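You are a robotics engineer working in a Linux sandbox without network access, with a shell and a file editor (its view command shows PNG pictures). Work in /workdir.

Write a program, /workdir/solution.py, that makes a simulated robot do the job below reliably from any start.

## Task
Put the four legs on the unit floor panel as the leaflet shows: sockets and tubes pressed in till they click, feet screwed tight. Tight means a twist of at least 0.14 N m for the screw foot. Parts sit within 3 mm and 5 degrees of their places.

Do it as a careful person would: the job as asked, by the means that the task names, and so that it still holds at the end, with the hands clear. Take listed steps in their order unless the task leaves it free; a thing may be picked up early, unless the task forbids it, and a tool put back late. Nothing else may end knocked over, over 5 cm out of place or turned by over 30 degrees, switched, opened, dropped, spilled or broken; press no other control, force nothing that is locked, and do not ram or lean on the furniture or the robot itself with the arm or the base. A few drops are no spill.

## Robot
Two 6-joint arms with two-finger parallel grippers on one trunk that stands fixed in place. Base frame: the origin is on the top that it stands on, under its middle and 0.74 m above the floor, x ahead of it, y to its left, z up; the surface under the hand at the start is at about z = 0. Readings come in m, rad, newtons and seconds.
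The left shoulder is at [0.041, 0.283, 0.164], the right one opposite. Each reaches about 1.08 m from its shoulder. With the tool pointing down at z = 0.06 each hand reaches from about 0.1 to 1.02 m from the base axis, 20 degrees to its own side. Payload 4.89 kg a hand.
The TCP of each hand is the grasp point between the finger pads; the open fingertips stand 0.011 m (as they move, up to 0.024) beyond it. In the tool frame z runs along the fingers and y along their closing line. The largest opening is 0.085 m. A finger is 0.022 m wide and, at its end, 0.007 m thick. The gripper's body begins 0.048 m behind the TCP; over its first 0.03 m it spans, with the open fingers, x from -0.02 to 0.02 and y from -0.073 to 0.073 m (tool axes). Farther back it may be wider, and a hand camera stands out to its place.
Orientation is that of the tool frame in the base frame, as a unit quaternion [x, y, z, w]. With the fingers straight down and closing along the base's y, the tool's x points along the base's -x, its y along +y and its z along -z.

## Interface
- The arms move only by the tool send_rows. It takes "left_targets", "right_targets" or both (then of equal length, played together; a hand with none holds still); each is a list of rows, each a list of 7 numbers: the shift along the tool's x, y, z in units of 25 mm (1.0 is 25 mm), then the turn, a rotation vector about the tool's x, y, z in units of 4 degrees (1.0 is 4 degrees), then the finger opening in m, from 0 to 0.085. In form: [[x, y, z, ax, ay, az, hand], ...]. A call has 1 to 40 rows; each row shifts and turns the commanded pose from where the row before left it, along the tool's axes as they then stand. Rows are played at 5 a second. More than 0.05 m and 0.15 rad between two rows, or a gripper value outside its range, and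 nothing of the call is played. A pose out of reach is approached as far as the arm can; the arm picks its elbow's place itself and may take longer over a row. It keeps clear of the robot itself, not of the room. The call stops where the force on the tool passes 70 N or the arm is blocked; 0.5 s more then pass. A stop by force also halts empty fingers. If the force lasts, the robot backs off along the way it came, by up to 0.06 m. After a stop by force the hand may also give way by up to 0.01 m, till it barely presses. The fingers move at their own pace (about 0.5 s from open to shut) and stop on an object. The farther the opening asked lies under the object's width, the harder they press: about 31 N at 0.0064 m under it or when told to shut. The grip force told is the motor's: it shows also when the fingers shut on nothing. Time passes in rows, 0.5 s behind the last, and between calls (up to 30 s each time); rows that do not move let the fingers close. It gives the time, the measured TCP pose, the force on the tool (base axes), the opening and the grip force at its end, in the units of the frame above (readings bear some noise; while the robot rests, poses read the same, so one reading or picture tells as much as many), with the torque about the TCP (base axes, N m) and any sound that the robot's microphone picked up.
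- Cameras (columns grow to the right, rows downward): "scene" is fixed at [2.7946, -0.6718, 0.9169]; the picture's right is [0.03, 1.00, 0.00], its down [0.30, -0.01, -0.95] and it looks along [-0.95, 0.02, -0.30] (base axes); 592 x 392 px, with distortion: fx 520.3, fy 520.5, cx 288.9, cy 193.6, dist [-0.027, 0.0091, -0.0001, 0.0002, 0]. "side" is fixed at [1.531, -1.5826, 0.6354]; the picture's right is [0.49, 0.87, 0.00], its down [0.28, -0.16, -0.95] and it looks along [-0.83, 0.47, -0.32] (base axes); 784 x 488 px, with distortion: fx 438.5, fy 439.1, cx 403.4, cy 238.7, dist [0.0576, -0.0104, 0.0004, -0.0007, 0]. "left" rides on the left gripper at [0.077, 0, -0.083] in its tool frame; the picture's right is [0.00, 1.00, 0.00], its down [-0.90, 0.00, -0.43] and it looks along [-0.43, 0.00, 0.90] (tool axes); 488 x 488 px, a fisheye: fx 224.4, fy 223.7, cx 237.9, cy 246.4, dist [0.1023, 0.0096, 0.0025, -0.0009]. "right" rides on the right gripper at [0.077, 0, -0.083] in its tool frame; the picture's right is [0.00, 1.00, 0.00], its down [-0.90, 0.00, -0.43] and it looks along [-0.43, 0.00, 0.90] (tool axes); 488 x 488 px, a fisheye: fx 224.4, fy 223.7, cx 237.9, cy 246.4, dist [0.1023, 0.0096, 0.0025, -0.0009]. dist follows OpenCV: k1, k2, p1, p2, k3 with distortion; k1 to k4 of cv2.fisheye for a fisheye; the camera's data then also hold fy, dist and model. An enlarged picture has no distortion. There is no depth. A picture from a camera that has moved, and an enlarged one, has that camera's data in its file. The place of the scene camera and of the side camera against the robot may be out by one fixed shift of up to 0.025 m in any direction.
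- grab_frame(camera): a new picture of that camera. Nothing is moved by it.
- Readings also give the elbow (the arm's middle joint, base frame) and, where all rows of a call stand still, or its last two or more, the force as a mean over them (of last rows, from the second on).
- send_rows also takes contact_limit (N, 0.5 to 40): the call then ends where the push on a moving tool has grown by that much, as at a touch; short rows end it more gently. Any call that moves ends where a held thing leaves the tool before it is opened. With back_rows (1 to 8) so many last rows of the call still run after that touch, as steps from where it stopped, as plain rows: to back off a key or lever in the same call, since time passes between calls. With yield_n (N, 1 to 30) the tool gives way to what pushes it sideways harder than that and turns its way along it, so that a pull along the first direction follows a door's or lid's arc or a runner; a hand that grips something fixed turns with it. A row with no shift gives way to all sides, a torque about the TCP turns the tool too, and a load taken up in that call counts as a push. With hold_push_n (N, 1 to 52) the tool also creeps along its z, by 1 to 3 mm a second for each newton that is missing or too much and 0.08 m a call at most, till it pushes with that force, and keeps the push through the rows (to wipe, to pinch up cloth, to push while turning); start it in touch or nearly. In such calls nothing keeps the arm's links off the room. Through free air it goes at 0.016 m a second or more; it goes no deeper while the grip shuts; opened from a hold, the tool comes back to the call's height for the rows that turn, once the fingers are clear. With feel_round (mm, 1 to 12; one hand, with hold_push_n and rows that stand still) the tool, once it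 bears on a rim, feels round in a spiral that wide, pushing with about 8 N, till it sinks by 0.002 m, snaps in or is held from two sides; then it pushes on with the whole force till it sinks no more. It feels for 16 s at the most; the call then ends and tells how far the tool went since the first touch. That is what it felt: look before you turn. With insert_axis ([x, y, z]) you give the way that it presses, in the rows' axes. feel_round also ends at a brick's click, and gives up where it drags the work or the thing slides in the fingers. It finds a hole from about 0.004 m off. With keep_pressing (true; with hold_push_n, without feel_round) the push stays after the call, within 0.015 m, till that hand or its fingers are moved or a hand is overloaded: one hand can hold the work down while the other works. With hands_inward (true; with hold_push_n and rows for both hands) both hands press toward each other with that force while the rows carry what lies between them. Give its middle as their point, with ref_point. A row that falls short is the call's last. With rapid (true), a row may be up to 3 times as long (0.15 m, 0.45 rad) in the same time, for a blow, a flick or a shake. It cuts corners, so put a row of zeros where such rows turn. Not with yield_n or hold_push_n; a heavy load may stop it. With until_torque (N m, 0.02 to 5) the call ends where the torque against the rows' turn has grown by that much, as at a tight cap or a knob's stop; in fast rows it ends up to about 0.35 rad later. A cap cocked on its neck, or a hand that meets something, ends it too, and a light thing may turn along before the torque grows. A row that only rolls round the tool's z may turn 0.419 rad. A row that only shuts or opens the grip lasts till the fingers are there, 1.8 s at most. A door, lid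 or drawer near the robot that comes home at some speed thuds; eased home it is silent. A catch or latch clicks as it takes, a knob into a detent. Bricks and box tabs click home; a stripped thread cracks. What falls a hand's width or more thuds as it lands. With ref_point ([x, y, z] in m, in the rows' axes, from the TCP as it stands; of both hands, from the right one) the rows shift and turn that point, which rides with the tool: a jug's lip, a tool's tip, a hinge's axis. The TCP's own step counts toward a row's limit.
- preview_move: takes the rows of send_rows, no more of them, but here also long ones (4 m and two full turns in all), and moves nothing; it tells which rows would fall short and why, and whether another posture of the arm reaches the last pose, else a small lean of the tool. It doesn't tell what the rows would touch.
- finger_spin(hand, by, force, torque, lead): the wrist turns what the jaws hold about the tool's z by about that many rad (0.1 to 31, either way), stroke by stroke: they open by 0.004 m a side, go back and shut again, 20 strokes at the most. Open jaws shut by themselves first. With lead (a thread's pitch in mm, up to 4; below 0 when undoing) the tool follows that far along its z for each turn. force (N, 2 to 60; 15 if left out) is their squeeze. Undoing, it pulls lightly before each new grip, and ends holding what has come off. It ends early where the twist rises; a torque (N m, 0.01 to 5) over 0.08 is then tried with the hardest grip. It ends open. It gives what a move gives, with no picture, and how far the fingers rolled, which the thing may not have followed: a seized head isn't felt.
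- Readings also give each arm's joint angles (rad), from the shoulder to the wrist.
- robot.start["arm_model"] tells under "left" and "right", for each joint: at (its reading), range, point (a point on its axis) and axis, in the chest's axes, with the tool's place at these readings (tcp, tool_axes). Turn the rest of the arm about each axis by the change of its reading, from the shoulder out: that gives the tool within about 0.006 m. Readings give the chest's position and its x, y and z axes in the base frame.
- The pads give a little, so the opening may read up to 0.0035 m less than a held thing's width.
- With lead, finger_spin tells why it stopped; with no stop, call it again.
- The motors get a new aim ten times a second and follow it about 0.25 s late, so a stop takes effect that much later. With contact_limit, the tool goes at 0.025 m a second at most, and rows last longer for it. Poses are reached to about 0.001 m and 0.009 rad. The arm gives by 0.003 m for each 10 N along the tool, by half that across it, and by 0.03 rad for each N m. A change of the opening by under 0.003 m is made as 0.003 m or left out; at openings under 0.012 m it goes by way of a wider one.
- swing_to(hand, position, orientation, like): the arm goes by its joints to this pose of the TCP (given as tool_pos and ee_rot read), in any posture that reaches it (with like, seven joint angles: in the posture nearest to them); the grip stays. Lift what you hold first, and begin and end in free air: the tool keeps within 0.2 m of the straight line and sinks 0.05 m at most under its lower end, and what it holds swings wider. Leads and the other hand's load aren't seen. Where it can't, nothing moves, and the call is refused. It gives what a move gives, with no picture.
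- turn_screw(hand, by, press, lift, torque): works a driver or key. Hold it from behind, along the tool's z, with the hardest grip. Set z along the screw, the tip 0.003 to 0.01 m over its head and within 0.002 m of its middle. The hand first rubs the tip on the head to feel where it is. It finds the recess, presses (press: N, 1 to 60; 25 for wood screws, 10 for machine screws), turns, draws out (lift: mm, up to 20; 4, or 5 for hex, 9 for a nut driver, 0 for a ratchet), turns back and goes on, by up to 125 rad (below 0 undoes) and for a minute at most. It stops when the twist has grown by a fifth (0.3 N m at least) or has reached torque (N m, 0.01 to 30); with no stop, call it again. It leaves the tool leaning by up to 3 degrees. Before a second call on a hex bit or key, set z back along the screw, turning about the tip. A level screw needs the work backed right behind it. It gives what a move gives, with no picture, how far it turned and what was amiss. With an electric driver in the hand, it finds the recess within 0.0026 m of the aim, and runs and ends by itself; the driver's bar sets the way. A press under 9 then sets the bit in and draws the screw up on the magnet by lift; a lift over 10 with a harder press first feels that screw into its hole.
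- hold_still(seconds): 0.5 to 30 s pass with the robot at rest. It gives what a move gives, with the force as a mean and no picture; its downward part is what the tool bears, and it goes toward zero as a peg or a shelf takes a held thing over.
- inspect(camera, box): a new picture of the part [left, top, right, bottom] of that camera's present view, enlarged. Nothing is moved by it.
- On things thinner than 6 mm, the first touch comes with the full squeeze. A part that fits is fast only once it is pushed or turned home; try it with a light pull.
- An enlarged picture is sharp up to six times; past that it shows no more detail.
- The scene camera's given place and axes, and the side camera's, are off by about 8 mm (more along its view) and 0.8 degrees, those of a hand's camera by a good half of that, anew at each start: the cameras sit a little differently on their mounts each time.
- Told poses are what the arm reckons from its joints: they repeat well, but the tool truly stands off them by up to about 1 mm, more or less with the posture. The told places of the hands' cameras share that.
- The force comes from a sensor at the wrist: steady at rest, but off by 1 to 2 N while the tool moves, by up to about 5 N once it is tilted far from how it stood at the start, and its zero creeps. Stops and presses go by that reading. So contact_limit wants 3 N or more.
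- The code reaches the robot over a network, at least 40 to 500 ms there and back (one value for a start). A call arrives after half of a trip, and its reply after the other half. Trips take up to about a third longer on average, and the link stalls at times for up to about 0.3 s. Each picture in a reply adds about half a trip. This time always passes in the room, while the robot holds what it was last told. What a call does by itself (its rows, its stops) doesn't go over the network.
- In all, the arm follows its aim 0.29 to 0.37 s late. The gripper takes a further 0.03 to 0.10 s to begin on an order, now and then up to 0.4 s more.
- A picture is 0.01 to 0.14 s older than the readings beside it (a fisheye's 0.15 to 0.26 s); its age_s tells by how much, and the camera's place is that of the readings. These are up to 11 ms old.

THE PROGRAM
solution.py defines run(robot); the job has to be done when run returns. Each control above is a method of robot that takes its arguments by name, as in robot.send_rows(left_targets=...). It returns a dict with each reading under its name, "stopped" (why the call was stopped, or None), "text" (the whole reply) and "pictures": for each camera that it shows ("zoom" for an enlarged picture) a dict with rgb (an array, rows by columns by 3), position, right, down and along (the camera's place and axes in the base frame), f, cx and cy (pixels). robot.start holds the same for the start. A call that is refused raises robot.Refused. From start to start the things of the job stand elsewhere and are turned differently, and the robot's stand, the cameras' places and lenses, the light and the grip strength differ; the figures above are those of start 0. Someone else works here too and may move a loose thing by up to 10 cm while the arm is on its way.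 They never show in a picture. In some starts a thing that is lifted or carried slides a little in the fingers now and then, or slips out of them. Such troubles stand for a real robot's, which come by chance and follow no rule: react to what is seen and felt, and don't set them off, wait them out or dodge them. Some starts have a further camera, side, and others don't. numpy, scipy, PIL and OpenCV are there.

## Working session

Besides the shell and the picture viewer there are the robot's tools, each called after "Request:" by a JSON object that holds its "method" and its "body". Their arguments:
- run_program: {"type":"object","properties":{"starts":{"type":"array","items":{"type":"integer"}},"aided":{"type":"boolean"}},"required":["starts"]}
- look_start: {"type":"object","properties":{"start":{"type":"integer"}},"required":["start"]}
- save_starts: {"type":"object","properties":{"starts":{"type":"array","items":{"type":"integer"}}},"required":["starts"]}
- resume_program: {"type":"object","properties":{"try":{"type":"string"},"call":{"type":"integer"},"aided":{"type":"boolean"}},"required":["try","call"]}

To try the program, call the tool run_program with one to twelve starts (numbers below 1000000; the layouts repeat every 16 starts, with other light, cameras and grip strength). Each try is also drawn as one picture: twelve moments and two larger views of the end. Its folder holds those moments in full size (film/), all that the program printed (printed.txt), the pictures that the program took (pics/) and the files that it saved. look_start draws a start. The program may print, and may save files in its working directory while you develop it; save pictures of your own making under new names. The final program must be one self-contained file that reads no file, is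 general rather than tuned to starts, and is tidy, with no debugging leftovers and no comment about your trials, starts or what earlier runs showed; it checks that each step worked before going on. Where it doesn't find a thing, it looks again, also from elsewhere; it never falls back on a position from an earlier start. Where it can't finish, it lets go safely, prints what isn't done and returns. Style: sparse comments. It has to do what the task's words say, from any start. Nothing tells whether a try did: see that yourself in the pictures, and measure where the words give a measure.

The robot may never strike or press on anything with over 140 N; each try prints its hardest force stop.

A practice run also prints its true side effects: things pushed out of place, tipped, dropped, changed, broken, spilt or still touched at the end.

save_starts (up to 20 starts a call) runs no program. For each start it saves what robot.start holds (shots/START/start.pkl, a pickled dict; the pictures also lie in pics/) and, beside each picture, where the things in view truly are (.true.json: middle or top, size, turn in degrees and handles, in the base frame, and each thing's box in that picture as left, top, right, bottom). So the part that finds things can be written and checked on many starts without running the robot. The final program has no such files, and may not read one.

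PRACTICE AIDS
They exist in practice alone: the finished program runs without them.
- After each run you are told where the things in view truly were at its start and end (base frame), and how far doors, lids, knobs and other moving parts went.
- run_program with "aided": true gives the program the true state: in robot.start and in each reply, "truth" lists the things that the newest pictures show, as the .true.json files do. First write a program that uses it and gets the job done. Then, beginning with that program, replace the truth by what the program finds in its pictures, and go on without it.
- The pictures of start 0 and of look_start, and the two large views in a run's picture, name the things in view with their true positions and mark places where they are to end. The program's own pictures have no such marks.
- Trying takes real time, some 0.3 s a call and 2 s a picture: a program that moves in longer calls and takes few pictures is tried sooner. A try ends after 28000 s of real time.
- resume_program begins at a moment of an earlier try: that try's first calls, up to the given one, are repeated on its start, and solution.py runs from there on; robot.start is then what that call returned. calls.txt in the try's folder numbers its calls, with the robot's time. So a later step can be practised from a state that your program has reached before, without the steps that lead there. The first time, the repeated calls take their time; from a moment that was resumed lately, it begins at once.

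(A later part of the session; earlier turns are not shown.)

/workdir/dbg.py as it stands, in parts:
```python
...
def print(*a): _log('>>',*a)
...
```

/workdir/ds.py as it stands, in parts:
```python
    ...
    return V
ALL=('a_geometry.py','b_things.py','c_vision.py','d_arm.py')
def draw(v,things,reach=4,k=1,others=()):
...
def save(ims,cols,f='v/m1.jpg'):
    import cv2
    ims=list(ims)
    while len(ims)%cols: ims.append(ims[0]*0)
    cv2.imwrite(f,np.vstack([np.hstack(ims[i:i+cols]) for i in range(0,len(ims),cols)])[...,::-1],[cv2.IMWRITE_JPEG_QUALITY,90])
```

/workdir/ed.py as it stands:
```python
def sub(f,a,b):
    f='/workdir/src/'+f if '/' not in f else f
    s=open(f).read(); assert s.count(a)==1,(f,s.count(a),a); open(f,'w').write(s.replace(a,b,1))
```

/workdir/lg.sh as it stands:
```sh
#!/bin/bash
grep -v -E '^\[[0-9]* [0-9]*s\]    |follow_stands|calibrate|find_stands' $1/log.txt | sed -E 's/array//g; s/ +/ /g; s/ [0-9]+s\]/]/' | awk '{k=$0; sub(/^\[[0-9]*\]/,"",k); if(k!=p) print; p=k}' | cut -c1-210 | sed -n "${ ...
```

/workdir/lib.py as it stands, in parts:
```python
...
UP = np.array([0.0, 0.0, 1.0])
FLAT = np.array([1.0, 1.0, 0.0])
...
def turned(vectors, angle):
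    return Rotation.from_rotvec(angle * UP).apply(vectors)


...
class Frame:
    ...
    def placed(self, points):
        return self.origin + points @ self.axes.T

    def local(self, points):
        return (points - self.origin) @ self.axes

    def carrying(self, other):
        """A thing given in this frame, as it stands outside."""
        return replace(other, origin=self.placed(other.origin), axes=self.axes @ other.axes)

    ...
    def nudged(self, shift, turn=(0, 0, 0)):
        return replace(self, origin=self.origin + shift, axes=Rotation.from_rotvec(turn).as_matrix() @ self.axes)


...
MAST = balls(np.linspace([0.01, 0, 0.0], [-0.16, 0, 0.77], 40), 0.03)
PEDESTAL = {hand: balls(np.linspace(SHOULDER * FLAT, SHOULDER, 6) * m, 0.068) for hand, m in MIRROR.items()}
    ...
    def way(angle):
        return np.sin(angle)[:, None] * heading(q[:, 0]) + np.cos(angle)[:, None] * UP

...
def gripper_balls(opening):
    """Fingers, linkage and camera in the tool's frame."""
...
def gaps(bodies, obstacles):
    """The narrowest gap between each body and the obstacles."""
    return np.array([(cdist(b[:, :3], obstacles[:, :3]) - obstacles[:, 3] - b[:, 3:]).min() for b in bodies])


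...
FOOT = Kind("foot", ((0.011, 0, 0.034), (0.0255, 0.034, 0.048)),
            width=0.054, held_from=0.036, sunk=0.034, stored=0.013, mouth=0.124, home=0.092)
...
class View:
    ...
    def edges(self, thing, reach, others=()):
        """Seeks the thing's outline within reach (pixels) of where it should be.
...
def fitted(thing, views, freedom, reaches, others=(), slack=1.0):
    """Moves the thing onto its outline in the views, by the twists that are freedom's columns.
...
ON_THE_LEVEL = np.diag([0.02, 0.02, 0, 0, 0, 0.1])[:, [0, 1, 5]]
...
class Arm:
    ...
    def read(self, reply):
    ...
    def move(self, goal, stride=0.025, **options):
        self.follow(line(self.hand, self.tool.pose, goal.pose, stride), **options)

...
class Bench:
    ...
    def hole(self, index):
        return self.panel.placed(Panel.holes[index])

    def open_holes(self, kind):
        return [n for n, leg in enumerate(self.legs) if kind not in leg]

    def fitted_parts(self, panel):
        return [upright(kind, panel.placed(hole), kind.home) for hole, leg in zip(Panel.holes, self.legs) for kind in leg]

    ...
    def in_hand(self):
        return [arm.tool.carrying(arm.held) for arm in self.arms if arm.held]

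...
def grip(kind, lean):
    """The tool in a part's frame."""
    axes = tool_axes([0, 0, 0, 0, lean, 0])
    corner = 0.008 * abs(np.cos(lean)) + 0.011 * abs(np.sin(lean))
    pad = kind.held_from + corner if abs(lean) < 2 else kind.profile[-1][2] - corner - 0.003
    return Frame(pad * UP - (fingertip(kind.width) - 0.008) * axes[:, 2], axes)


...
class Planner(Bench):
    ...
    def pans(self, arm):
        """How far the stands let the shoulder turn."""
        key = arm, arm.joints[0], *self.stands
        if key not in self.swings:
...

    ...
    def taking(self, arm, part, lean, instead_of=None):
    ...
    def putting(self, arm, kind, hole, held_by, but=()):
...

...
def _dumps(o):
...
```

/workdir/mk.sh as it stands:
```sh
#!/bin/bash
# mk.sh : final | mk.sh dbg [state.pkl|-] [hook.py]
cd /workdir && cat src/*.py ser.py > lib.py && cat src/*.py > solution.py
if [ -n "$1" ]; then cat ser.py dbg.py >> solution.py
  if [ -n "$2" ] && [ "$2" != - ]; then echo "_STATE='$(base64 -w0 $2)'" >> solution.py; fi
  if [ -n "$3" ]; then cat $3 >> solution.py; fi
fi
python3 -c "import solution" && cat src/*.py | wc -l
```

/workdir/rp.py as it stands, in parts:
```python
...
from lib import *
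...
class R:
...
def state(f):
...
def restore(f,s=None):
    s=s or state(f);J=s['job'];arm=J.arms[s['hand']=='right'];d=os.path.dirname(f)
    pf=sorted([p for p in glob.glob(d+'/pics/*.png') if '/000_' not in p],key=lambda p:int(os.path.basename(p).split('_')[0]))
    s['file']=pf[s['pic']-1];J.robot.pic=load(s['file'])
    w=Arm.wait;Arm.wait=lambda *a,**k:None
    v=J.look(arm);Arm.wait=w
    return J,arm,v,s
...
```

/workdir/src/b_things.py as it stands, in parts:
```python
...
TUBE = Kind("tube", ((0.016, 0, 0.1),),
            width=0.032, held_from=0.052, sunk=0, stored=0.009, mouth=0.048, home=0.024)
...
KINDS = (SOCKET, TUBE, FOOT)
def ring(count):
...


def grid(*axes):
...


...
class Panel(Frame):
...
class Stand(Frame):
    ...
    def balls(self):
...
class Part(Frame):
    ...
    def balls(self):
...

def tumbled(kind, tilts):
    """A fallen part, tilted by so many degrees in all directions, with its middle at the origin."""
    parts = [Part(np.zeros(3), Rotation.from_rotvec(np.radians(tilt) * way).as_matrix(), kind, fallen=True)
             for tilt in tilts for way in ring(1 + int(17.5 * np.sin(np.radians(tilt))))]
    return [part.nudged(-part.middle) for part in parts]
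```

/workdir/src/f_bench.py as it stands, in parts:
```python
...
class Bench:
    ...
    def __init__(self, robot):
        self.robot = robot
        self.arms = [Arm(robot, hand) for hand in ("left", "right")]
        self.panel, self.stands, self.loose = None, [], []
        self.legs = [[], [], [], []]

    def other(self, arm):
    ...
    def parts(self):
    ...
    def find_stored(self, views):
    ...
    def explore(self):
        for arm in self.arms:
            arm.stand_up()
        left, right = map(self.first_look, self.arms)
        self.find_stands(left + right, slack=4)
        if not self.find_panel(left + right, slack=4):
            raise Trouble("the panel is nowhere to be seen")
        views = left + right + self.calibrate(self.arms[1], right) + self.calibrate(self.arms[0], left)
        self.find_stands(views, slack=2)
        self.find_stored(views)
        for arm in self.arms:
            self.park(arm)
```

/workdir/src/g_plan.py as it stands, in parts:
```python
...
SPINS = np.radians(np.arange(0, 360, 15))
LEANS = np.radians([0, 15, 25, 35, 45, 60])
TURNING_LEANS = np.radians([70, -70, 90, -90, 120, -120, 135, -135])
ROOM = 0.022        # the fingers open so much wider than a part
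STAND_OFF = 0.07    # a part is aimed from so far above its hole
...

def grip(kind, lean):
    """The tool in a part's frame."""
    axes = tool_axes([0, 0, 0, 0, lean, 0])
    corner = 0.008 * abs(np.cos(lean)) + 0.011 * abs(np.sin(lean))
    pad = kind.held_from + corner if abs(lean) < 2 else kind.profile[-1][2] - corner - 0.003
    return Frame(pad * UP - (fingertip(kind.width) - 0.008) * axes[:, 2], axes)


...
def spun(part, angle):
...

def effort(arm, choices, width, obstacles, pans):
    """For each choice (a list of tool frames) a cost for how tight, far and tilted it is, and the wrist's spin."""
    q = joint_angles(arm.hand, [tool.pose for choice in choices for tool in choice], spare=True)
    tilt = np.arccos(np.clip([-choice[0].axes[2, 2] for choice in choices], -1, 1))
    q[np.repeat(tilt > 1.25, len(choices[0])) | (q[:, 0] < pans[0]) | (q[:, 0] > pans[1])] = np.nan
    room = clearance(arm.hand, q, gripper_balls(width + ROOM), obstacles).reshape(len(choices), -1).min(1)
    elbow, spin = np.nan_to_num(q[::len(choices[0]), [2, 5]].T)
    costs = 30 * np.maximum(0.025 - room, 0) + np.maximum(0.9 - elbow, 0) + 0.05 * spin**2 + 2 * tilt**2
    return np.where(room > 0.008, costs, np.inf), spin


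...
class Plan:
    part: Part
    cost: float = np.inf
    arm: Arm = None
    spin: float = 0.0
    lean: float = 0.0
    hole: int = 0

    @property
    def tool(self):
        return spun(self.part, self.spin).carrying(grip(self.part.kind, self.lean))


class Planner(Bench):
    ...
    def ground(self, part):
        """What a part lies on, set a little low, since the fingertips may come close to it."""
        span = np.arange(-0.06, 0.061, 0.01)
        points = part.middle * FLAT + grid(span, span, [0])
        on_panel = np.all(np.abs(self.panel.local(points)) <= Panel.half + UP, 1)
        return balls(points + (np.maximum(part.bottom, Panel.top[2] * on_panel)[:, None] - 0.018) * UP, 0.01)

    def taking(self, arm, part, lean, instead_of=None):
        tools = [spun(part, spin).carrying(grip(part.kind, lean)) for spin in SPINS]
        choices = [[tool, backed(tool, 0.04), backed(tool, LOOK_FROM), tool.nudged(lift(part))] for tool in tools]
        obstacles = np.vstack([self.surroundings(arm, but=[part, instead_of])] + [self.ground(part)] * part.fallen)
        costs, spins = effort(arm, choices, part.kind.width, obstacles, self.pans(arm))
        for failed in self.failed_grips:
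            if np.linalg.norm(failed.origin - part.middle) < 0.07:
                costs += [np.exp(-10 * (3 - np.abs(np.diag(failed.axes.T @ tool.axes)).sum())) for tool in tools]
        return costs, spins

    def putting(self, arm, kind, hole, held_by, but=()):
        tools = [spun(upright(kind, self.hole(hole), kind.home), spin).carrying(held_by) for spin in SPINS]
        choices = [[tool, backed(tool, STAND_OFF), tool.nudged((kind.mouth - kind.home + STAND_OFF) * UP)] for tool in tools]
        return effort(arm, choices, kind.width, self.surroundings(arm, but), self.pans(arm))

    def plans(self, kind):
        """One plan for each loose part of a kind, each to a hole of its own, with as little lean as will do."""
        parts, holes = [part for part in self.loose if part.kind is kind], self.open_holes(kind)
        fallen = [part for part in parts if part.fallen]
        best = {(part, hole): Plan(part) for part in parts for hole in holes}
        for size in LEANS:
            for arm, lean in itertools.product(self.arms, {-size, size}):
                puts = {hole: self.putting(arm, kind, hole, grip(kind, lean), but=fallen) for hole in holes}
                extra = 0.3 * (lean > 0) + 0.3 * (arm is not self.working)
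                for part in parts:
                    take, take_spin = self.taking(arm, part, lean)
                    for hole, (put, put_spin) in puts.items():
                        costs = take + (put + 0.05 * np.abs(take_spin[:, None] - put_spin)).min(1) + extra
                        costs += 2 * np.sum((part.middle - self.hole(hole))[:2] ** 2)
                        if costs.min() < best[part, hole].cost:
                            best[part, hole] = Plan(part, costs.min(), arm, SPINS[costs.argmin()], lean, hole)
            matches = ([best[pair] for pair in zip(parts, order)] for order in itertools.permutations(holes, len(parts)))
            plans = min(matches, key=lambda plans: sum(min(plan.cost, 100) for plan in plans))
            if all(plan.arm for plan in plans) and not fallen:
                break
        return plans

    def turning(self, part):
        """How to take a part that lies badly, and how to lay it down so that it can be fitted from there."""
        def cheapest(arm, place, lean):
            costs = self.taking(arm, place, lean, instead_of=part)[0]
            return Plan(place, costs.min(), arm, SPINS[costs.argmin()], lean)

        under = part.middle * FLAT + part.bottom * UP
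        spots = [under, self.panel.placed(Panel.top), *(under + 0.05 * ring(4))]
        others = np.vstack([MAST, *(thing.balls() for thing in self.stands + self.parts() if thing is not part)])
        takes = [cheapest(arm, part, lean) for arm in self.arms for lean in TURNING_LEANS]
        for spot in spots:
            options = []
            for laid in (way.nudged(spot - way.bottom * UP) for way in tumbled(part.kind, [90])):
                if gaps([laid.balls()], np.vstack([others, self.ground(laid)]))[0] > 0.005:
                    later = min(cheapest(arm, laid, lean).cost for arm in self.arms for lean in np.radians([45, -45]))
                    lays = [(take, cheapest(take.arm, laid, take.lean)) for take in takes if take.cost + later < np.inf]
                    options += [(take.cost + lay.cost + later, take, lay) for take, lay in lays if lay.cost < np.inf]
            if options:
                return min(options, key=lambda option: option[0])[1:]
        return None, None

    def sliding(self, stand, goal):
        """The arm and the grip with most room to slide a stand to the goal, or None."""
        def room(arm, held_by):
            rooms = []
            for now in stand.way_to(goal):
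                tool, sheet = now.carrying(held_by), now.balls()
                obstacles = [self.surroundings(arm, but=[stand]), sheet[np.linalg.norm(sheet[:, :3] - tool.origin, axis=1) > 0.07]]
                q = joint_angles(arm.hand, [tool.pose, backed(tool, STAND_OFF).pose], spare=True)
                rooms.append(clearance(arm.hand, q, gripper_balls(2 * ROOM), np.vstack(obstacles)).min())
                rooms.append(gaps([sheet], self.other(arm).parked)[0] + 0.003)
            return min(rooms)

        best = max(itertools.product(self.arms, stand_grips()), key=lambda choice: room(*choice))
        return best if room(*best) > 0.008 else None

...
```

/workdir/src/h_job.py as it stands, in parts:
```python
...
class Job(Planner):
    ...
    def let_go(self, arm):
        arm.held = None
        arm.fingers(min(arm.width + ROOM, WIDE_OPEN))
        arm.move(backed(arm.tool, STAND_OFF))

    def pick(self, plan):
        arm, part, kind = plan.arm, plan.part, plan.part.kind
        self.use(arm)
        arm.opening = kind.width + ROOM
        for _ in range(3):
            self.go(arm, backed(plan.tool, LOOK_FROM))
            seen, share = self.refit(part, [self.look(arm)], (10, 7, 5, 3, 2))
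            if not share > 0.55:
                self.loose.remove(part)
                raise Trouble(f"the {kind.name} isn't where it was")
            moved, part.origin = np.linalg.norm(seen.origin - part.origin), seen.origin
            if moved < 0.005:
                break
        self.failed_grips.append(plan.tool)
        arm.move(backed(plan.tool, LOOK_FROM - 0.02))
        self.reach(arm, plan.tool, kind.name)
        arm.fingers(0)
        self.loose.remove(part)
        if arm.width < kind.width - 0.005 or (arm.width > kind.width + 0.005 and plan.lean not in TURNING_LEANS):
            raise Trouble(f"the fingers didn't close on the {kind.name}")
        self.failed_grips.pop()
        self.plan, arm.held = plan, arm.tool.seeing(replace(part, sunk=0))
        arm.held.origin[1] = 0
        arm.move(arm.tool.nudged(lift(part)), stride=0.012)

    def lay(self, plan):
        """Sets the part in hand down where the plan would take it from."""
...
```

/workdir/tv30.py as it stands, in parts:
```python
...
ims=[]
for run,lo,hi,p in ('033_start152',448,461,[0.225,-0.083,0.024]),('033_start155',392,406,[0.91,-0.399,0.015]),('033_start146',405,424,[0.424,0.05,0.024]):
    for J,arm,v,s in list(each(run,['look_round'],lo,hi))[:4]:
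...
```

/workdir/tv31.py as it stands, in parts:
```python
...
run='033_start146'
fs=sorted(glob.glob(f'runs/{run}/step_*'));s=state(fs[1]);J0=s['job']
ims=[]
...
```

View /workdir/v/m1.jpg

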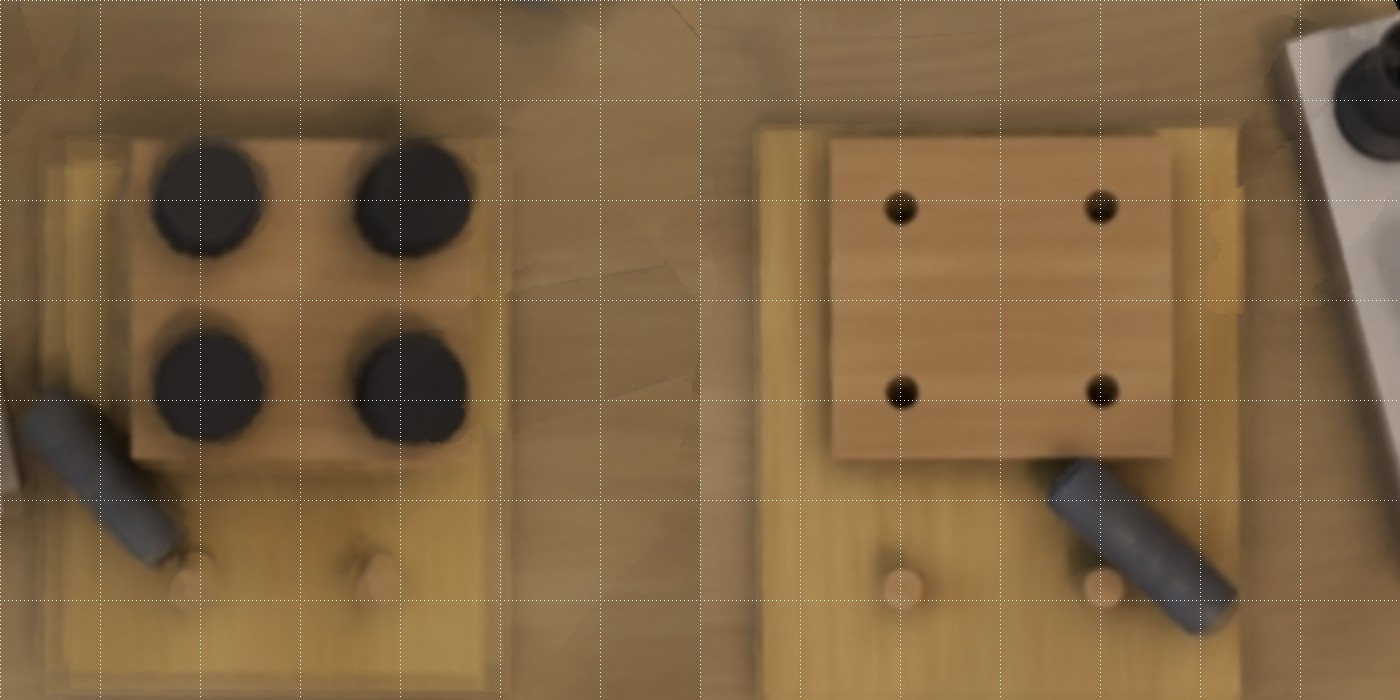

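```bash
cd /workdir && cat > tp8.py <<'EOF'
from rp import *
for run in '033_start155','033_start152':
    J=state(sorted(glob.glob(f'runs/{run}/step_*'))[-1])['job']
    part=[p for p in J.loose if p.fallen][0];builtins.print(part.kind.name,part.middle,part.axes[:,2],J.open_holes(part.kind))
    for arm in J.arms:
        builtins.print(arm.hand,J.pans(arm),[(l,round(float(J.taking(arm,part,np.radians(l))[0].min()),1)) for l in (0,45,-45,70,-70,90,-90,120,-120,135,-135,180)])
        builtins.print('  put',[(l,[round(float(J.putting(arm,part.kind,h,grip(part.kind,np.radians(l)),but=[part])[0].min()),1) for h in J.open_holes(part.kind)]) for l in (0,25,-25,45,-45)])
EOF
python3 tp8.py; ./lg.sh runs/033_start155 1 200 | grep -A7 'DROP tube' | head -9
```

```text
tube [ 0.909 -0.401  0.016] [ 0.502  0.865 -0.011] [2]
left (np.float64(-3.141592653589793), np.float64(3.141592653589793)) [(0, inf), (45, inf), (-45, inf), (70, inf), (-70, inf), (90, inf), (-90, inf), (120, inf), (-120, inf), (135, inf), (-135, inf), (180, inf)]
  put [(0, [inf]), (25, [inf]), (-25, [inf]), (45, [inf]), (-45, [inf])]
right (np.float64(-3.141592653589793), np.float64(3.141592653589793)) [(0, inf), (45, inf), (-45, inf), (70, inf), (-70, inf), (90, inf), (-90, inf), (120, inf), (-120, inf), (135, inf), (-135, inf), (180, inf)]
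  put [(0, [0.0]), (25, [0.4]), (-25, [0.4]), (45, [1.2]), (-45, [1.3])]
foot [ 0.225 -0.083  0.024] [-0.056  0.016 -0.998] [0]
left (np.float64(-3.141592653589793), np.float64(3.141592653589793)) [(0, inf), (45, inf), (-45, inf), (70, inf), (-70, inf), (90, inf), (-90, inf), (120, inf), (-120, inf), (135, 1.8), (-135, inf), (180, 0.4)]
  put [(0, [0.0]), (25, [0.4]), (-25, [0.4]), (45, [1.2]), (-45, [1.3])]
right (np.float64(0.10000000000000275), np.float64(3.141592653589793)) [(0, inf), (45, inf), (-45, inf), (70, inf), (-70, inf), (90, inf), (-90, inf), (120, inf), (-120, inf), (135, 1.6), (-135, inf), (180, 0.7)]
  put [(0, [inf]), (25, [inf]), (-25, [inf]), (45, [inf]), (-45, [inf])]
[235] >> DROP tube [ 0.8583 -0.4321 0.1519]
[236] >> the tube has left
[238] survey [ 0.843 -0.3744 0. ]
[250] find_astray 4 [ 0.84 -0.37] [0, 1, 0] None
[263] find_astray 4 [ 0.85 -0.3 ] [0, 1, 0] None
[275] find_astray 4 [ 0.85 -0.6 ] [0, 1, 0] ('tube', ([ 0.91 , -0.399, 0.015]), ([ 0.5 , 0.87, -0.05]), 172, 'err [0.2 0.2 0.2] tilt 90')
[288] find_astray 8 [ 0.91 -0.4 ] [0, 1, 0] ('tube', ([ 0.91 , -0.4 , 0.016]), ([-0.5 , -0.86, 0.01]), 68, 'err [-0.4 -0.8 0.5] tilt 90')
[288] pick tube [0.8973 0.0208 0.059 ] right spin 30 lean 25 hole 3 cost 1.18
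[298] >> DROP tube [ 0.884 -0.0628 0.1412]
```

```bash
cd /workdir && cat > e9.py <<'EOF'
from ed import sub
sub('b_things.py','''def tumbled(kind, tilts):''','''def rack(parts):
    """The top of the block that the parts are stored in, as a grid of points; it stands out beyond them."""
    middle, size, angle = cv2.minAreaRect(np.float32([part.origin[:2] for part in parts]))
    spans = [np.linspace(-1, 1, 13) * (side / 2 + 0.018) for side in size]
    return [*middle, parts[0].kind.stored + parts[0].kind.sunk] + turned(grid(*spans, [0]), np.radians(angle))


def tumbled(kind, tilts):''')
sub('f_bench.py','''        self.panel, self.stands, self.loose = None, [], []
''','''        self.panel, self.stands, self.loose = None, [], []
        self.racks, self.pegs = [], []
''')
sub('f_bench.py','''        self.find_stored(views)
        for arm''','''        self.find_stored(views)
        sockets, tubes, feet = ([part for part in self.loose if part.kind is kind] for kind in KINDS)
        self.racks, self.pegs = [rack(parts) for parts in (sockets, feet) if parts], [tube.placed(0.025 * UP) for tube in tubes]
        for arm''')
sub('g_plan.py','''TURNING_LEANS = np.radians([70, -70, 90, -90, 120, -120, 135, -135])
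''','''TURNING_LEANS = np.radians([45, -45, 70, -70, 90, -90, 120, -120, 135, -135, 180])
''')
sub('g_plan.py','''def grip(kind, lean):
    """The tool in a part's frame."""''','''def grip(kind, lean, along=0.0):
    """The tool in a part's frame."""''')
sub('g_plan.py','''    return Frame(pad * UP - (''','''    return Frame((pad + along) * UP - (''')
sub('g_plan.py','''    lean: float = 0.0
    hole: int = 0
''','''    lean: float = 0.0
    along: float = 0.0
    hole: int = 0
''')
sub('g_plan.py','''.carrying(grip(self.part.kind, self.lean))''','''.carrying(grip(self.part.kind, self.lean, self.along))''')
sub('g_plan.py','''        """What a part lies on, set a little low, since the fingertips may come close to it."""''','''        """What a part lies on and beside, set a little low, since the fingertips may come close to it."""''')
sub('g_plan.py','''        return balls(points + (np.maximum(part.bottom, Panel.top[2] * on_panel)[:, None] - 0.018) * UP, 0.01)

    def taking(self, arm, part, lean, instead_of=None):
        tools = [spun(part, spin).carrying(grip(part.kind, lean)) for spin in SPINS]''','''        points[:, 2] = np.maximum(part.bottom, Panel.top[2] * on_panel)
        return balls(np.vstack([points, *self.racks, *self.pegs]) - 0.018 * UP, 0.01)

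    def taking(self, arm, part, lean, along=0.0, instead_of=None):
        tools = [spun(part, spin).carrying(grip(part.kind, lean, along)) for spin in SPINS]''')
sub('g_plan.py','''            if np.linalg.norm(failed.origin - part.middle) < 0.07:
                costs += [np.exp(-10 * (3 - np.abs(np.diag(failed.axes.T @ tool.axes)).sum())) for tool in tools]
''','''            unlike = [10 * (3 - np.abs(np.diag(off.axes)).sum()) + np.sum((off.origin / 0.015) ** 2) for off in map(failed.seeing, tools)]
            costs += 3 * np.exp(-np.array(unlike))
''')
sub('g_plan.py','''SPINS[costs.argmin()], lean, hole)''','''SPINS[costs.argmin()], lean, hole=hole)''')
s=open('src/g_plan.py').read()
a=s.index('    def turning(');b=s.index('    def sliding(')
s=s[:a]+'''    def turning(self, part):
        """How to take a part that lies badly, and how to lay it down so that it can be fitted from there.

        Where one such move won't do, the first brings it into the open.
        """
        def cheapest(place, arm, lean, along=0.0):
            costs = self.taking(arm, place, lean, along, instead_of=part)[0]
            return Plan(place, costs.min(), arm, SPINS[costs.argmin()], lean, along)

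        def fits(arm, lean):
            return any(self.putting(arm, kind, hole, grip(kind, lean), but=[part])[0].min() < np.inf for hole in self.open_holes(kind))

        kind, under = part.kind, part.middle * FLAT + part.bottom * UP
        fitting = [(arm, lean) for arm in self.arms for lean in np.radians([45, -45]) if fits(arm, lean)]
        grips = itertools.product(self.arms, TURNING_LEANS, (0, -0.024, -0.045, 0.022) if kind is TUBE else [0])
        takes = [cheapest(part, *way) for way in grips if way[2] == 0 or abs(way[1]) < 2]
        takes = sorted((take for take in takes if take.cost < np.inf), key=lambda take: take.cost)[:6]
        others = np.vstack([MAST, *(thing.balls() for thing in self.stands + self.parts() if thing is not part)])
        flats = [self.panel.placed(Panel.top), *(top.mean(0) for top in self.racks)]
        options = []
        for n, spot in enumerate([*flats, under, *(under + 0.06 * ring(4))] if takes else []):
            detour = 20 + n if n < len(flats) and np.linalg.norm(spot - under) > 0.04 else np.inf
            for laid in (way.nudged(spot - way.bottom * UP) for way in tumbled(kind, [90, 180])):
                if gaps([laid.balls()], np.vstack([others, self.ground(laid)]))[0] > 0.005:
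                    later = min([detour, *(cheapest(laid, *way).cost for way in fitting)])
                    lays = [(take, cheapest(laid, take.arm, take.lean, take.along)) for take in takes if later < np.inf]
                    options += [(take.cost + lay.cost + later, take, lay) for take, lay in lays if lay.cost < np.inf]
            if any(cost < 8 for cost, *_ in options):
                break
        return min(options, key=lambda option: option[0], default=(0, None, None))[1:]

'''+s[b:]
open('src/g_plan.py','w').write(s)
sub('h_job.py','''and plan.lean not in TURNING_LEANS):''','''and abs(plan.lean) <= LEANS[-1]):''')
EOF
python3 e9.py; ./mk.sh dbg; cat >> rp.py <<'EOF'
def with_racks(run,J):
    J0=state(sorted(glob.glob(f'/workdir/runs/{run}/step_*'))[1])['job']
    s,t,f=([p for p in J0.loose if p.kind is k] for k in KINDS)
    J.racks,J.pegs=[rack(s),rack(f)],[x.placed(0.025*UP) for x in t];return J
EOF
cat > tp8.py <<'EOF'
from rp import *
import time
def chain(J,part,say=False):
    for depth in range(4):
        if any(p.arm and p.part is part for p in J.plans(part.kind)): return depth
        t=time.time();take,lay=J.turning(part)
        if not take: return -1-depth
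        if say: builtins.print('  ',take.arm.hand,np.degrees(take.lean),take.along,round(take.cost,1),'->',lay.part.middle,lay.part.axes[:,2],round(lay.cost,1),round(time.time()-t,1))
        J.loose.remove(part);part=lay.part;J.loose.append(part)
    return -9
if __name__=='__main__':
  for run in '033_start155','033_start152','033_start146':
    J=with_racks(run,state(sorted(glob.glob(f'runs/{run}/step_*'))[-1])['job']);J.failed_grips=[]
    part=[p for p in J.loose if p.fallen][0];builtins.print(part.kind.name,part.middle,part.axes[:,2],J.open_holes(part.kind))
    builtins.print(chain(J,part,True))
EOF
python3 tp8.py
```

```text
1570
tube [ 0.909 -0.401  0.016] [ 0.502  0.865 -0.011] [2]
   right 90.0 -0.045 0.4 -> [ 0.759 -0.232  0.034] [ 0. -1.  0.] 0.3 2.4
1
foot [ 0.225 -0.083  0.024] [-0.056  0.016 -0.998] [0]
   right 135.0 0 1.6 -> [0.309 0.113 0.072] [0.866 0.5   0.   ] 1.2 6.4
1
tube [0.423 0.05  0.024] [-0.041 -0.999  0.011] [2]
-1
```

```bash
cd /workdir && cat > e9.py <<'EOF'
from ed import sub
sub('g_plan.py','''def effort(arm, choices, width, obstacles, pans):''','''def opening_for(part):
    return part.kind.width + (ROOM / 2 if part.fallen and part.kind is TUBE else ROOM)


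def effort(arm, choices, opening, obstacles, pans, least=0.008):''')
sub('g_plan.py','''gripper_balls(width + ROOM), obstacles)''','''gripper_balls(opening), obstacles)''')
sub('g_plan.py','''    return np.where(room > 0.008, costs, np.inf), spin''','''    return np.where(room > least, costs + 500 * np.maximum(0.008 - room, 0), np.inf), spin''')
sub('g_plan.py','''effort(arm, choices, part.kind.width, obstacles, self.pans(arm))''','''effort(arm, choices, opening_for(part), obstacles, self.pans(arm), 0.004 if part.fallen else 0.008)''')
sub('g_plan.py','''effort(arm, choices, kind.width, self''','''effort(arm, choices, kind.width + ROOM, self''')
sub('h_job.py','''        arm.opening = kind.width + ROOM
        for _ in range(3):''','''        arm.opening = opening_for(part)
        self.failed_grips.append(plan.tool)
        for _ in range(3):''')
sub('h_job.py','''        self.failed_grips.append(plan.tool)
        arm.move(backed''','''        arm.move(backed''')
EOF
python3 e9.py; ./mk.sh dbg; python3 tp8.py; cat > tp9.py <<'EOF'
from tp8 import *
import sys,collections
rng=np.random.default_rng(int(sys.argv[1]));res=collections.Counter()
for run in sys.argv[2:]:
    run=run.replace('runs/','')
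    fs=sorted(glob.glob(f'runs/{run}/step_*'))[1:]
    for f in rng.permutation(fs)[:14]:
        J=with_racks(run,state(f)['job']);J.failed_grips=[]
        if J.in_doubt or any(p.fallen for p in J.loose) or any(map(J.missing,KINDS)) or not J.loose or J.working.held: continue
        kind=KINDS[min(map(len,J.legs))];pl=[p for p in J.plans(kind) if p.arm]
        if not pl: continue
        p=min(pl,key=lambda p:p.cost);J.loose.remove(p.part)
        for _ in range(50):
            c=(p.part.origin+rng.random()*(J.hole(p.hole)-p.part.origin)+rng.normal(size=3)*0.06)*FLAT
            tilt=90 if kind is TUBE else rng.choice([65,65,180] if kind is FOOT else [30,30,100,180])
            ways=tumbled(kind,[tilt]);way=ways[rng.integers(len(ways))]
            h=0.018*np.all(np.abs(J.panel.local(c))<=Panel.half+UP)
            for r in J.racks:
                d=np.linalg.norm((r-c)[:,:2],axis=1).min()
                h=max(h,r[0,2] if d<0.017 else 0.009*(d<0.06))
            part=way.nudged(c+(h-way.bottom)*UP)
            bulk=np.vstack([MAST,*PEDESTAL.values(),*(t.balls() for t in J.stands+J.parts()),J.ground(part)])
            if gaps([part.balls()],bulk)[0]>0.003 and c[0]<0.93: break
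        J.loose.append(part);t=time.time()
        r=chain(J,part);res[kind.name,r]+=1
        if r<0 or r>1: builtins.print(run,f[-8:-4],kind.name,r,part.middle,part.axes[:,2],round(time.time()-t),flush=True)
builtins.print(sorted(res.items()))
EOF
(timeout 560 python3 tp9.py 1 runs/025_start122 runs/025_start127 runs/029_start150 runs/026_start129 runs/033_start158 > v/a.txt 2>&1 &) ; timeout 560 python3 tp9.py 2 runs/033_start155 runs/033_start152 runs/033_start146 runs/026_start139 runs/026_start143 > v/b.txt 2>&1; sleep 5; cat v/a.txt v/b.txt
```

```text
1574
tube [ 0.909 -0.401  0.016] [ 0.502  0.865 -0.011] [2]
   right 90.0 -0.045 0.4 -> [ 0.759 -0.232  0.034] [ 0. -1.  0.] 0.4 5.1
1
foot [ 0.225 -0.083  0.024] [-0.056  0.016 -0.998] [0]
   right 135.0 0 1.6 -> [0.309 0.113 0.072] [0.866 0.5   0.   ] 1.2 9.6
1
tube [0.423 0.05  0.024] [-0.041 -0.999  0.011] [2]
   left 90.0 0.022 0.6 -> [ 0.501 -0.164  0.034] [ 0.866 -0.5    0.   ] 0.2 3.8
1
025_start122 0391 foot -1 [0.415 0.105 0.038] [-0.837  0.347  0.423] 2
026_start139 0546 foot 3 [ 0.724 -0.053  0.024] [ 0. -0. -1.] 16
[(('foot', 0), 2), (('foot', 1), 1), (('foot', 3), 1), (('socket', 0), 4), (('socket', 1), 6), (('tube', 0), 4), (('tube', 1), 3)]
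```

```bash
cd /workdir && export OMP_NUM_THREADS=1 OPENBLAS_NUM_THREADS=1 && (timeout 1500 python3 tp9.py 3 runs/025_start122 runs/025_start127 runs/029_start150 runs/026_start129 runs/033_start158 runs/025_start122 runs/025_start127 runs/029_start150 runs/026_start129 runs/033_start158 > v/a.txt 2>&1 &) ; timeout 1500 python3 tp9.py 4 runs/033_start155 runs/033_start152 runs/033_start146 runs/026_start139 runs/026_start143 runs/033_start155 runs/033_start152 runs/033_start146 runs/026_start139 runs/026_start143 > v/b.txt 2>&1; while pgrep -f tp9.py >/dev/null; do sleep 3; done; cat v/a.txt v/b.txt
```

```text
029_start150 0434 foot -1 [ 0.337 -0.032  0.02 ] [0.641 0.641 0.423] 1
033_start158 0497 foot -1 [ 0.629 -0.112  0.038] [ 0.    -0.906  0.423] 2
[(('foot', -1), 2), (('foot', 0), 30), (('foot', 1), 15), (('socket', 0), 23), (('socket', 1), 9), (('tube', 0), 14), (('tube', 1), 7)]
ube', 1), 1)]
026_start139 0397 foot -1 [ 0.669 -0.055  0.02 ] [ 0.906 -0.     0.423] 3
[(('foot', -1), 1), (('foot', 0), 6), (('foot', 1), 2), (('socket', 0), 17), (('socket', 1), 3), (('tube', 0), 11), (('tube', 1), 4)]
```

```bash
cd /workdir && for r in 033_start155 033_start152 033_start146; do ls runs/$r/step_* | tail -18 | head -6 | tr '\n' ' '; echo; done; cat > pp.py <<'EOF'
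from rp import *
from lib import _dumps
import sys
run,n=sys.argv[1],int(sys.argv[2])
s=state(f'runs/{run}/step_{n:04d}.pkl');with_racks(run,s['job']);s['job'].failed_grips=[]
R._is_robot=1
open('v/state.pkl','wb').write(_dumps(s))
EOF
cat ser.py
```

```text
runs/033_start155/step_0171.pkl runs/033_start155/step_0197.pkl runs/033_start155/step_0212.pkl runs/033_start155/step_0227.pkl runs/033_start155/step_0236.pkl runs/033_start155/step_0288.pkl 
runs/033_start152/step_0247.pkl runs/033_start152/step_0264.pkl runs/033_start152/step_0279.pkl runs/033_start152/step_0294.pkl runs/033_start152/step_0309.pkl runs/033_start152/step_0326.pkl 
runs/033_start146/step_0286.pkl runs/033_start146/step_0295.pkl runs/033_start146/step_0360.pkl runs/033_start146/step_0366.pkl runs/033_start146/step_0380.pkl runs/033_start146/step_0398.pkl 


import pickle,io
class _P(pickle.Pickler):
    def persistent_id(s,o):
        if isinstance(o,Kind): return ('kind',o.name)
        if isinstance(o,type) and globals().get(o.__name__) is o and o.__module__==Frame.__module__: return ('class',o.__name__)
        if getattr(type(o),'_is_robot',0): return ('robot',)
def _dumps(o):
    f=io.BytesIO();_P(f).dump(o);return f.getvalue()
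def _loads(b,robot):
    class U(pickle.Unpickler):
        def persistent_load(s,p): return {k.name:k for k in KINDS}[p[1]] if p[0]=='kind' else globals()[p[1]] if p[0]=='class' else robot
    return U(io.BytesIO(b)).load()
```

```bash
cd /workdir && python3 pp.py 033_start146 398 && printf "Job.screw=lambda s,h:s.tight.add(h)\nJob.undone=lambda s:['x']*(s.progress()<8)\n" > h6.py && ./mk.sh dbg v/state.pkl h6.py; ls runs/033_start152/step_* | tail -10 | tr '\n' ' '; ls runs/033_start155/step_* | tail -16 | tr '\n' ' '
```

```text
1574
runs/033_start152/step_0373.pkl runs/033_start152/step_0382.pkl runs/033_start152/step_0433.pkl runs/033_start152/step_0448.pkl runs/033_start152/step_0461.pkl runs/033_start152/step_0474.pkl runs/033_start152/step_0487.pkl runs/033_start152/step_0500.pkl runs/033_start152/step_0513.pkl runs/033_start152/step_0526.pkl runs/033_start155/step_0212.pkl runs/033_start155/step_0227.pkl runs/033_start155/step_0236.pkl runs/033_start155/step_0288.pkl runs/033_start155/step_0299.pkl runs/033_start155/step_0325.pkl runs/033_start155/step_0340.pkl runs/033_start155/step_0350.pkl runs/033_start155/step_0377.pkl runs/033_start155/step_0392.pkl runs/033_start155/step_0406.pkl runs/033_start155/step_0420.pkl runs/033_start155/step_0434.pkl runs/033_start155/step_0448.pkl runs/033_start155/step_0461.pkl runs/033_start155/step_0475.pkl 
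```

Request:
{"method": "resume_program", "body": {"try": "runs/033_start146", "call": 398, "aided": true}}

```text
start 146: the program ran to its end; ended at 1209 s after 90 calls; force stops 0; side effects: none; picture: runs/034_start146/film.png
truly, at the start (base frame, m): unit floor panel middle [0.502, -0.163, 0.009], turned 147.0 degrees; leg socket middle [0.731, -0.441, 0.032], turned 132.0 degrees; leg tube middle [0.871, -0.313, 0.059], turned 132.0 degrees; screw foot middle [0.293, -0.011, 0.037], turned 135.0 degrees; leg socket middle [0.664, -0.367, 0.032], turned 132.0 degrees; leg tube middle [0.428, 0.124, 0.059], turned 135.0 degrees; screw foot middle [0.223, 0.06, 0.037], turned 135.0 degrees; leg socket middle [0.799, -0.379, 0.032], turned 132.0 degrees; leg tube middle [0.804, -0.239, 0.059], turned 132.0 degrees; screw foot middle [0.359, 0.054, 0.037], turned 135.0 degrees; leg socket middle [0.732, -0.305, 0.032], turned 132.0 degrees; leg tube middle [0.357, 0.194, 0.059], turned 135.0 degrees; screw foot middle [0.288, 0.125, 0.037], turned 135.0 degrees; unit floor leaflet middle [0.332, -0.453, 0.133], turned 133.0 degrees; unit floor parts board middle [0.771, -0.337, 0.013], turned 132.0 degrees; unit floor parts board middle [0.329, 0.095, 0.023], turned 135.0 degrees
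truly, at the end (base frame, m): unit floor panel middle [0.502, -0.164, 0.009], turned 147.0 degrees; leg socket middle [0.525, -0.293, 0.027], turned 146.0 degrees; leg tube middle [0.525, -0.293, 0.074], turned 171.0 degrees; screw foot middle [0.293, -0.011, 0.037], turned 135.0 degrees; leg socket middle [0.374, -0.195, 0.027], turned 162.0 degrees; leg tube middle [0.374, -0.195, 0.074], turned -147.0 degrees; screw foot middle [0.223, 0.06, 0.037], turned 135.0 degrees; leg socket middle [0.629, -0.134, 0.027], turned 148.0 degrees; leg tube middle [0.629, -0.134, 0.074], turned 148.0 degrees; screw foot middle [0.357, 0.054, 0.037], turned 134.0 degrees; leg socket middle [0.478, -0.036, 0.027], turned 163.0 degrees; leg tube middle [0.478, -0.036, 0.074], turned 96.0 degrees; screw foot middle [0.288, 0.125, 0.037], turned 135.0 degrees
[488 1209s] >> done
[488 1209s] end
```

```bash
cd /workdir && cut -c1-170 runs/034_start146/log.txt; python3 pp.py 033_start152 433 && printf "Job.screw=lambda s,h:s.tight.add(h)\n" > h6.py && ./mk.sh dbg v/state.pkl h6.py
```

```text
[400 984s] pick tube [0.4236 0.0499 0.0238] left spin 285 lean 90 hole 0 cost 0.57
[409 1008s] lay [ 0.5016 -0.1635  0.034 ] [ 0.87 -0.5   0.  ]
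[413 1020s]    l cont=4 p=[ 0.532  -0.1823  0.0479] F=[-0.4 -0.4  1. ] Tz=0.02 w=0.0319 the force on the tool changed by as  
[417 1028s]    l cont=10 p=[ 0.5321 -0.1819  0.1671] F=[-0.9 -0.4 -0.2] Tz=-0.01 w=0.0763  
[417 1028s] survey [ 0.5321 -0.1819  0.    ]
[429 1050s] find_astray 4 [ 0.53 -0.18] [0, 1, 0] ('tube', array([ 0.501, -0.165,  0.031]), array([-0.87,  0.5 ,  0.01]), 309, 'err [-0.6  1.  -1.9] tilt 90')
[441 1083s] find_astray 8 [ 0.5  -0.16] [0, 1, 0] ('tube', array([ 0.501, -0.165,  0.032]), array([-0.87,  0.5 ,  0.01]), 413, 'err [-0.7  0.8 -0.9] tilt 90')
[441 1083s] pick tube [ 0.5013 -0.1652  0.0321] right spin 210 lean 60 hole 2 cost 3.99
[453 1121s] hold err [ 1.2 -0.4  1.6] tilt 1 
[455 1131s]    r cont=5 p=[ 0.3639 -0.1889  0.0992] F=[-2.3  1.9  0.7] Tz=-0.28 w=0.0316 the force on the tool changed by as  
[456 1133s]    r hold=24 p=[ 0.3637 -0.1888  0.098 ] F=[-2.5 -2.4 21.3] Tz=-0.35 w=0.0316  ['heard: snap']
[460 1142s]    r cont=10 p=[ 0.3107 -0.1586  0.1754] F=[-1.5  2.8 -1.7] Tz=-0.24 w=0.0771  
[460 1142s] slide 0 [ 0.3325 -0.4527  0.    ]
[472 1176s]    l cont=15 p=[ 0.1592 -0.3411  0.2543] F=[0.4 0.9 2.8] Tz=-0.24 w=0.0029  
[488 1209s] >> done
[488 1209s] end
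1574
```

Request:
{"method": "resume_program", "body": {"try": "runs/033_start152", "call": 433, "aided": true}}

```text
start 152: the program ran to its end; ended at 1357 s after 155 calls; force stops 0; side effects: none; picture: runs/035_start152/film.png
truly, at the start (base frame, m): unit floor panel middle [0.543, -0.056, 0.009], turned 134.0 degrees; leg socket middle [0.742, -0.381, 0.032], turned 138.0 degrees; leg tube middle [0.87, -0.24, 0.059], turned 138.0 degrees; screw foot middle [0.31, 0.046, 0.037], turned 133.0 degrees; leg socket middle [0.668, -0.314, 0.032], turned 138.0 degrees; leg tube middle [0.448, 0.176, 0.059], turned 133.0 degrees; screw foot middle [0.242, 0.118, 0.037], turned 133.0 degrees; leg socket middle [0.804, -0.313, 0.032], turned 138.0 degrees; leg tube middle [0.795, -0.173, 0.059], turned 138.0 degrees; screw foot middle [0.377, 0.109, 0.037], turned 133.0 degrees; leg socket middle [0.73, -0.246, 0.032], turned 138.0 degrees; leg tube middle [0.379, 0.249, 0.059], turned 133.0 degrees; screw foot middle [0.308, 0.181, 0.037], turned 133.0 degrees; unit floor leaflet middle [0.254, -0.283, 0.133], turned 140.0 degrees; unit floor parts board middle [0.348, 0.151, 0.023], turned 133.0 degrees
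truly, at the end (base frame, m): unit floor panel middle [0.542, -0.054, 0.009], turned 134.0 degrees; leg socket middle [0.536, -0.186, 0.027], turned 47.0 degrees; leg tube middle [0.536, -0.186, 0.074], turned 110.0 degrees; screw foot middle [0.295, 0.121, 0.064], turned 78.0 degrees; leg socket middle [0.411, -0.056, 0.027], turned 137.0 degrees; leg tube middle [0.411, -0.056, 0.074], turned 102.0 degrees; screw foot middle [0.411, -0.056, 0.128], turned 133.0 degrees; leg socket middle [0.672, -0.054, 0.027], turned 40.0 degrees; leg tube middle [0.672, -0.054, 0.074], turned 140.0 degrees; screw foot middle [0.377, 0.109, 0.037], turned 133.0 degrees; leg socket middle [0.547, 0.076, 0.027], turned 153.0 degrees; leg tube middle [0.547, 0.076, 0.074], turned 119.0 degrees; screw foot middle [0.547, 0.076, 0.128], turned 132.0 degrees
truly, parts that move: brown spares box left lid wing turns from 90 (shut) to 0 (open) degrees: 0 at the start, 0 to 0 on the way, 0 at the end; brown spares box tuck flap turns from 90 (shut) to 0 (open) degrees: -0 at the start, -0 to -0 on the way, -0 at the end
[484 1160s] >> the panel isn't where it was
[500 1189s] >> the panel isn't where it was
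[516 1218s] >> the panel isn't where it was
[532 1246s] >> the panel isn't where it was
[548 1275s] >> the panel isn't where it was
[564 1304s] >> the panel isn't where it was
[580 1333s] >> the panel isn't where it was
[588 1356s] >> ['legs without their foot: 2', 'feet not tight: 2']
[588 1356s] end
```

```bash
cd /workdir && head -14 runs/035_start152/log.txt | cut -c1-170; cat > tv32.py <<'EOF'
from tv14 import *
J,arm,v,s=restore(sys.argv[1])
others=J.fitted_parts(J.panel)+J.loose+J.in_hand()+J.stands
p,sh=fitted(J.panel,[v],ON_THE_LEVEL,(10,6,4,3,2),others,1.5)
builtins.print(sh,p.origin-J.panel.origin,len(v.edges(p,2,others)[2]))
save([draw(v,[J.panel],4,2,others)],1)
EOF
python3 tv32.py runs/035_start152/look_0484.pkl
```

```text
[435 1021s] pick foot [ 0.2259 -0.0834  0.0244] right spin 105 lean 135 hole 0 cost 1.56
[443 1055s] lay [0.3091 0.1134 0.0725] [ 0.98 -0.17  0.  ]
[445 1063s]    r cont=4 p=[0.3095 0.1132 0.0825] F=[-0.5  0.9 -2. ] Tz=-0.08 w=0.0533 the force on the tool changed by as  
[449 1070s]    r cont=10 p=[0.2613 0.1262 0.1815] F=[-0.2  0.6 -3.5] Tz=-0.06 w=0.0847  
[449 1070s] survey [0.2613 0.1262 0.    ]
[461 1093s] find_astray 4 [0.26 0.13] [0, 0, 1] ('foot', array([0.295, 0.12 , 0.063]), array([ 0.84, -0.27,  0.47]), 144, 'err [-0.6  0.  -0.7] tilt 63')
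[473 1122s] find_astray 8 [0.3  0.12] [0, 0, 1] ('foot', array([0.295, 0.12 , 0.064]), array([ 0.84, -0.27,  0.47]), 258, 'err [-1.   0.   0.2] tilt 63')
[473 1122s] pick foot [0.295  0.12   0.0642] right spin 165 lean -35 hole 3 cost 1.85
[484 1160s] >> the panel isn't where it was
[484 1160s] survey [ 0.5341 -0.1786  0.    ]
[500 1189s] >> the panel isn't where it was
[500 1189s] survey [ 0.5342 -0.1782  0.    ]
[516 1218s] >> the panel isn't where it was
[516 1218s] survey [ 0.5344 -0.1792  0.    ]
1.0 [0.006 0.004 0.   ] 23
```

View /workdir/v/m1.jpg

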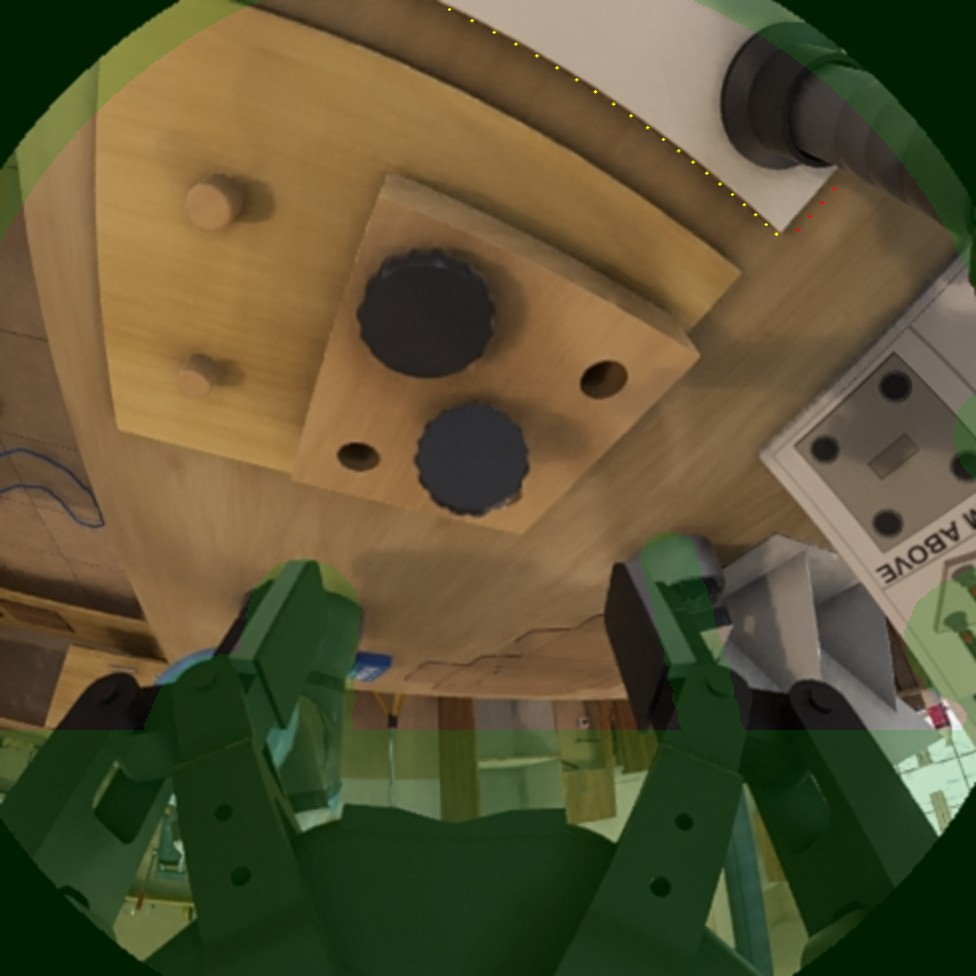

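```bash
cd /workdir && python3 - <<'EOF'
s=open('rp.py').read()
s=s.replace("s['file']=pf[s['pic']-1];","s['file']=pf[s['pic']-1+len(pf)-len(glob.glob(d+'/look_*.pkl'))];")
open('rp.py','w').write(s)
EOF
python3 tv32.py runs/035_start152/look_0484.pkl
```

```text
nan [0. 0. 0.] 0
```

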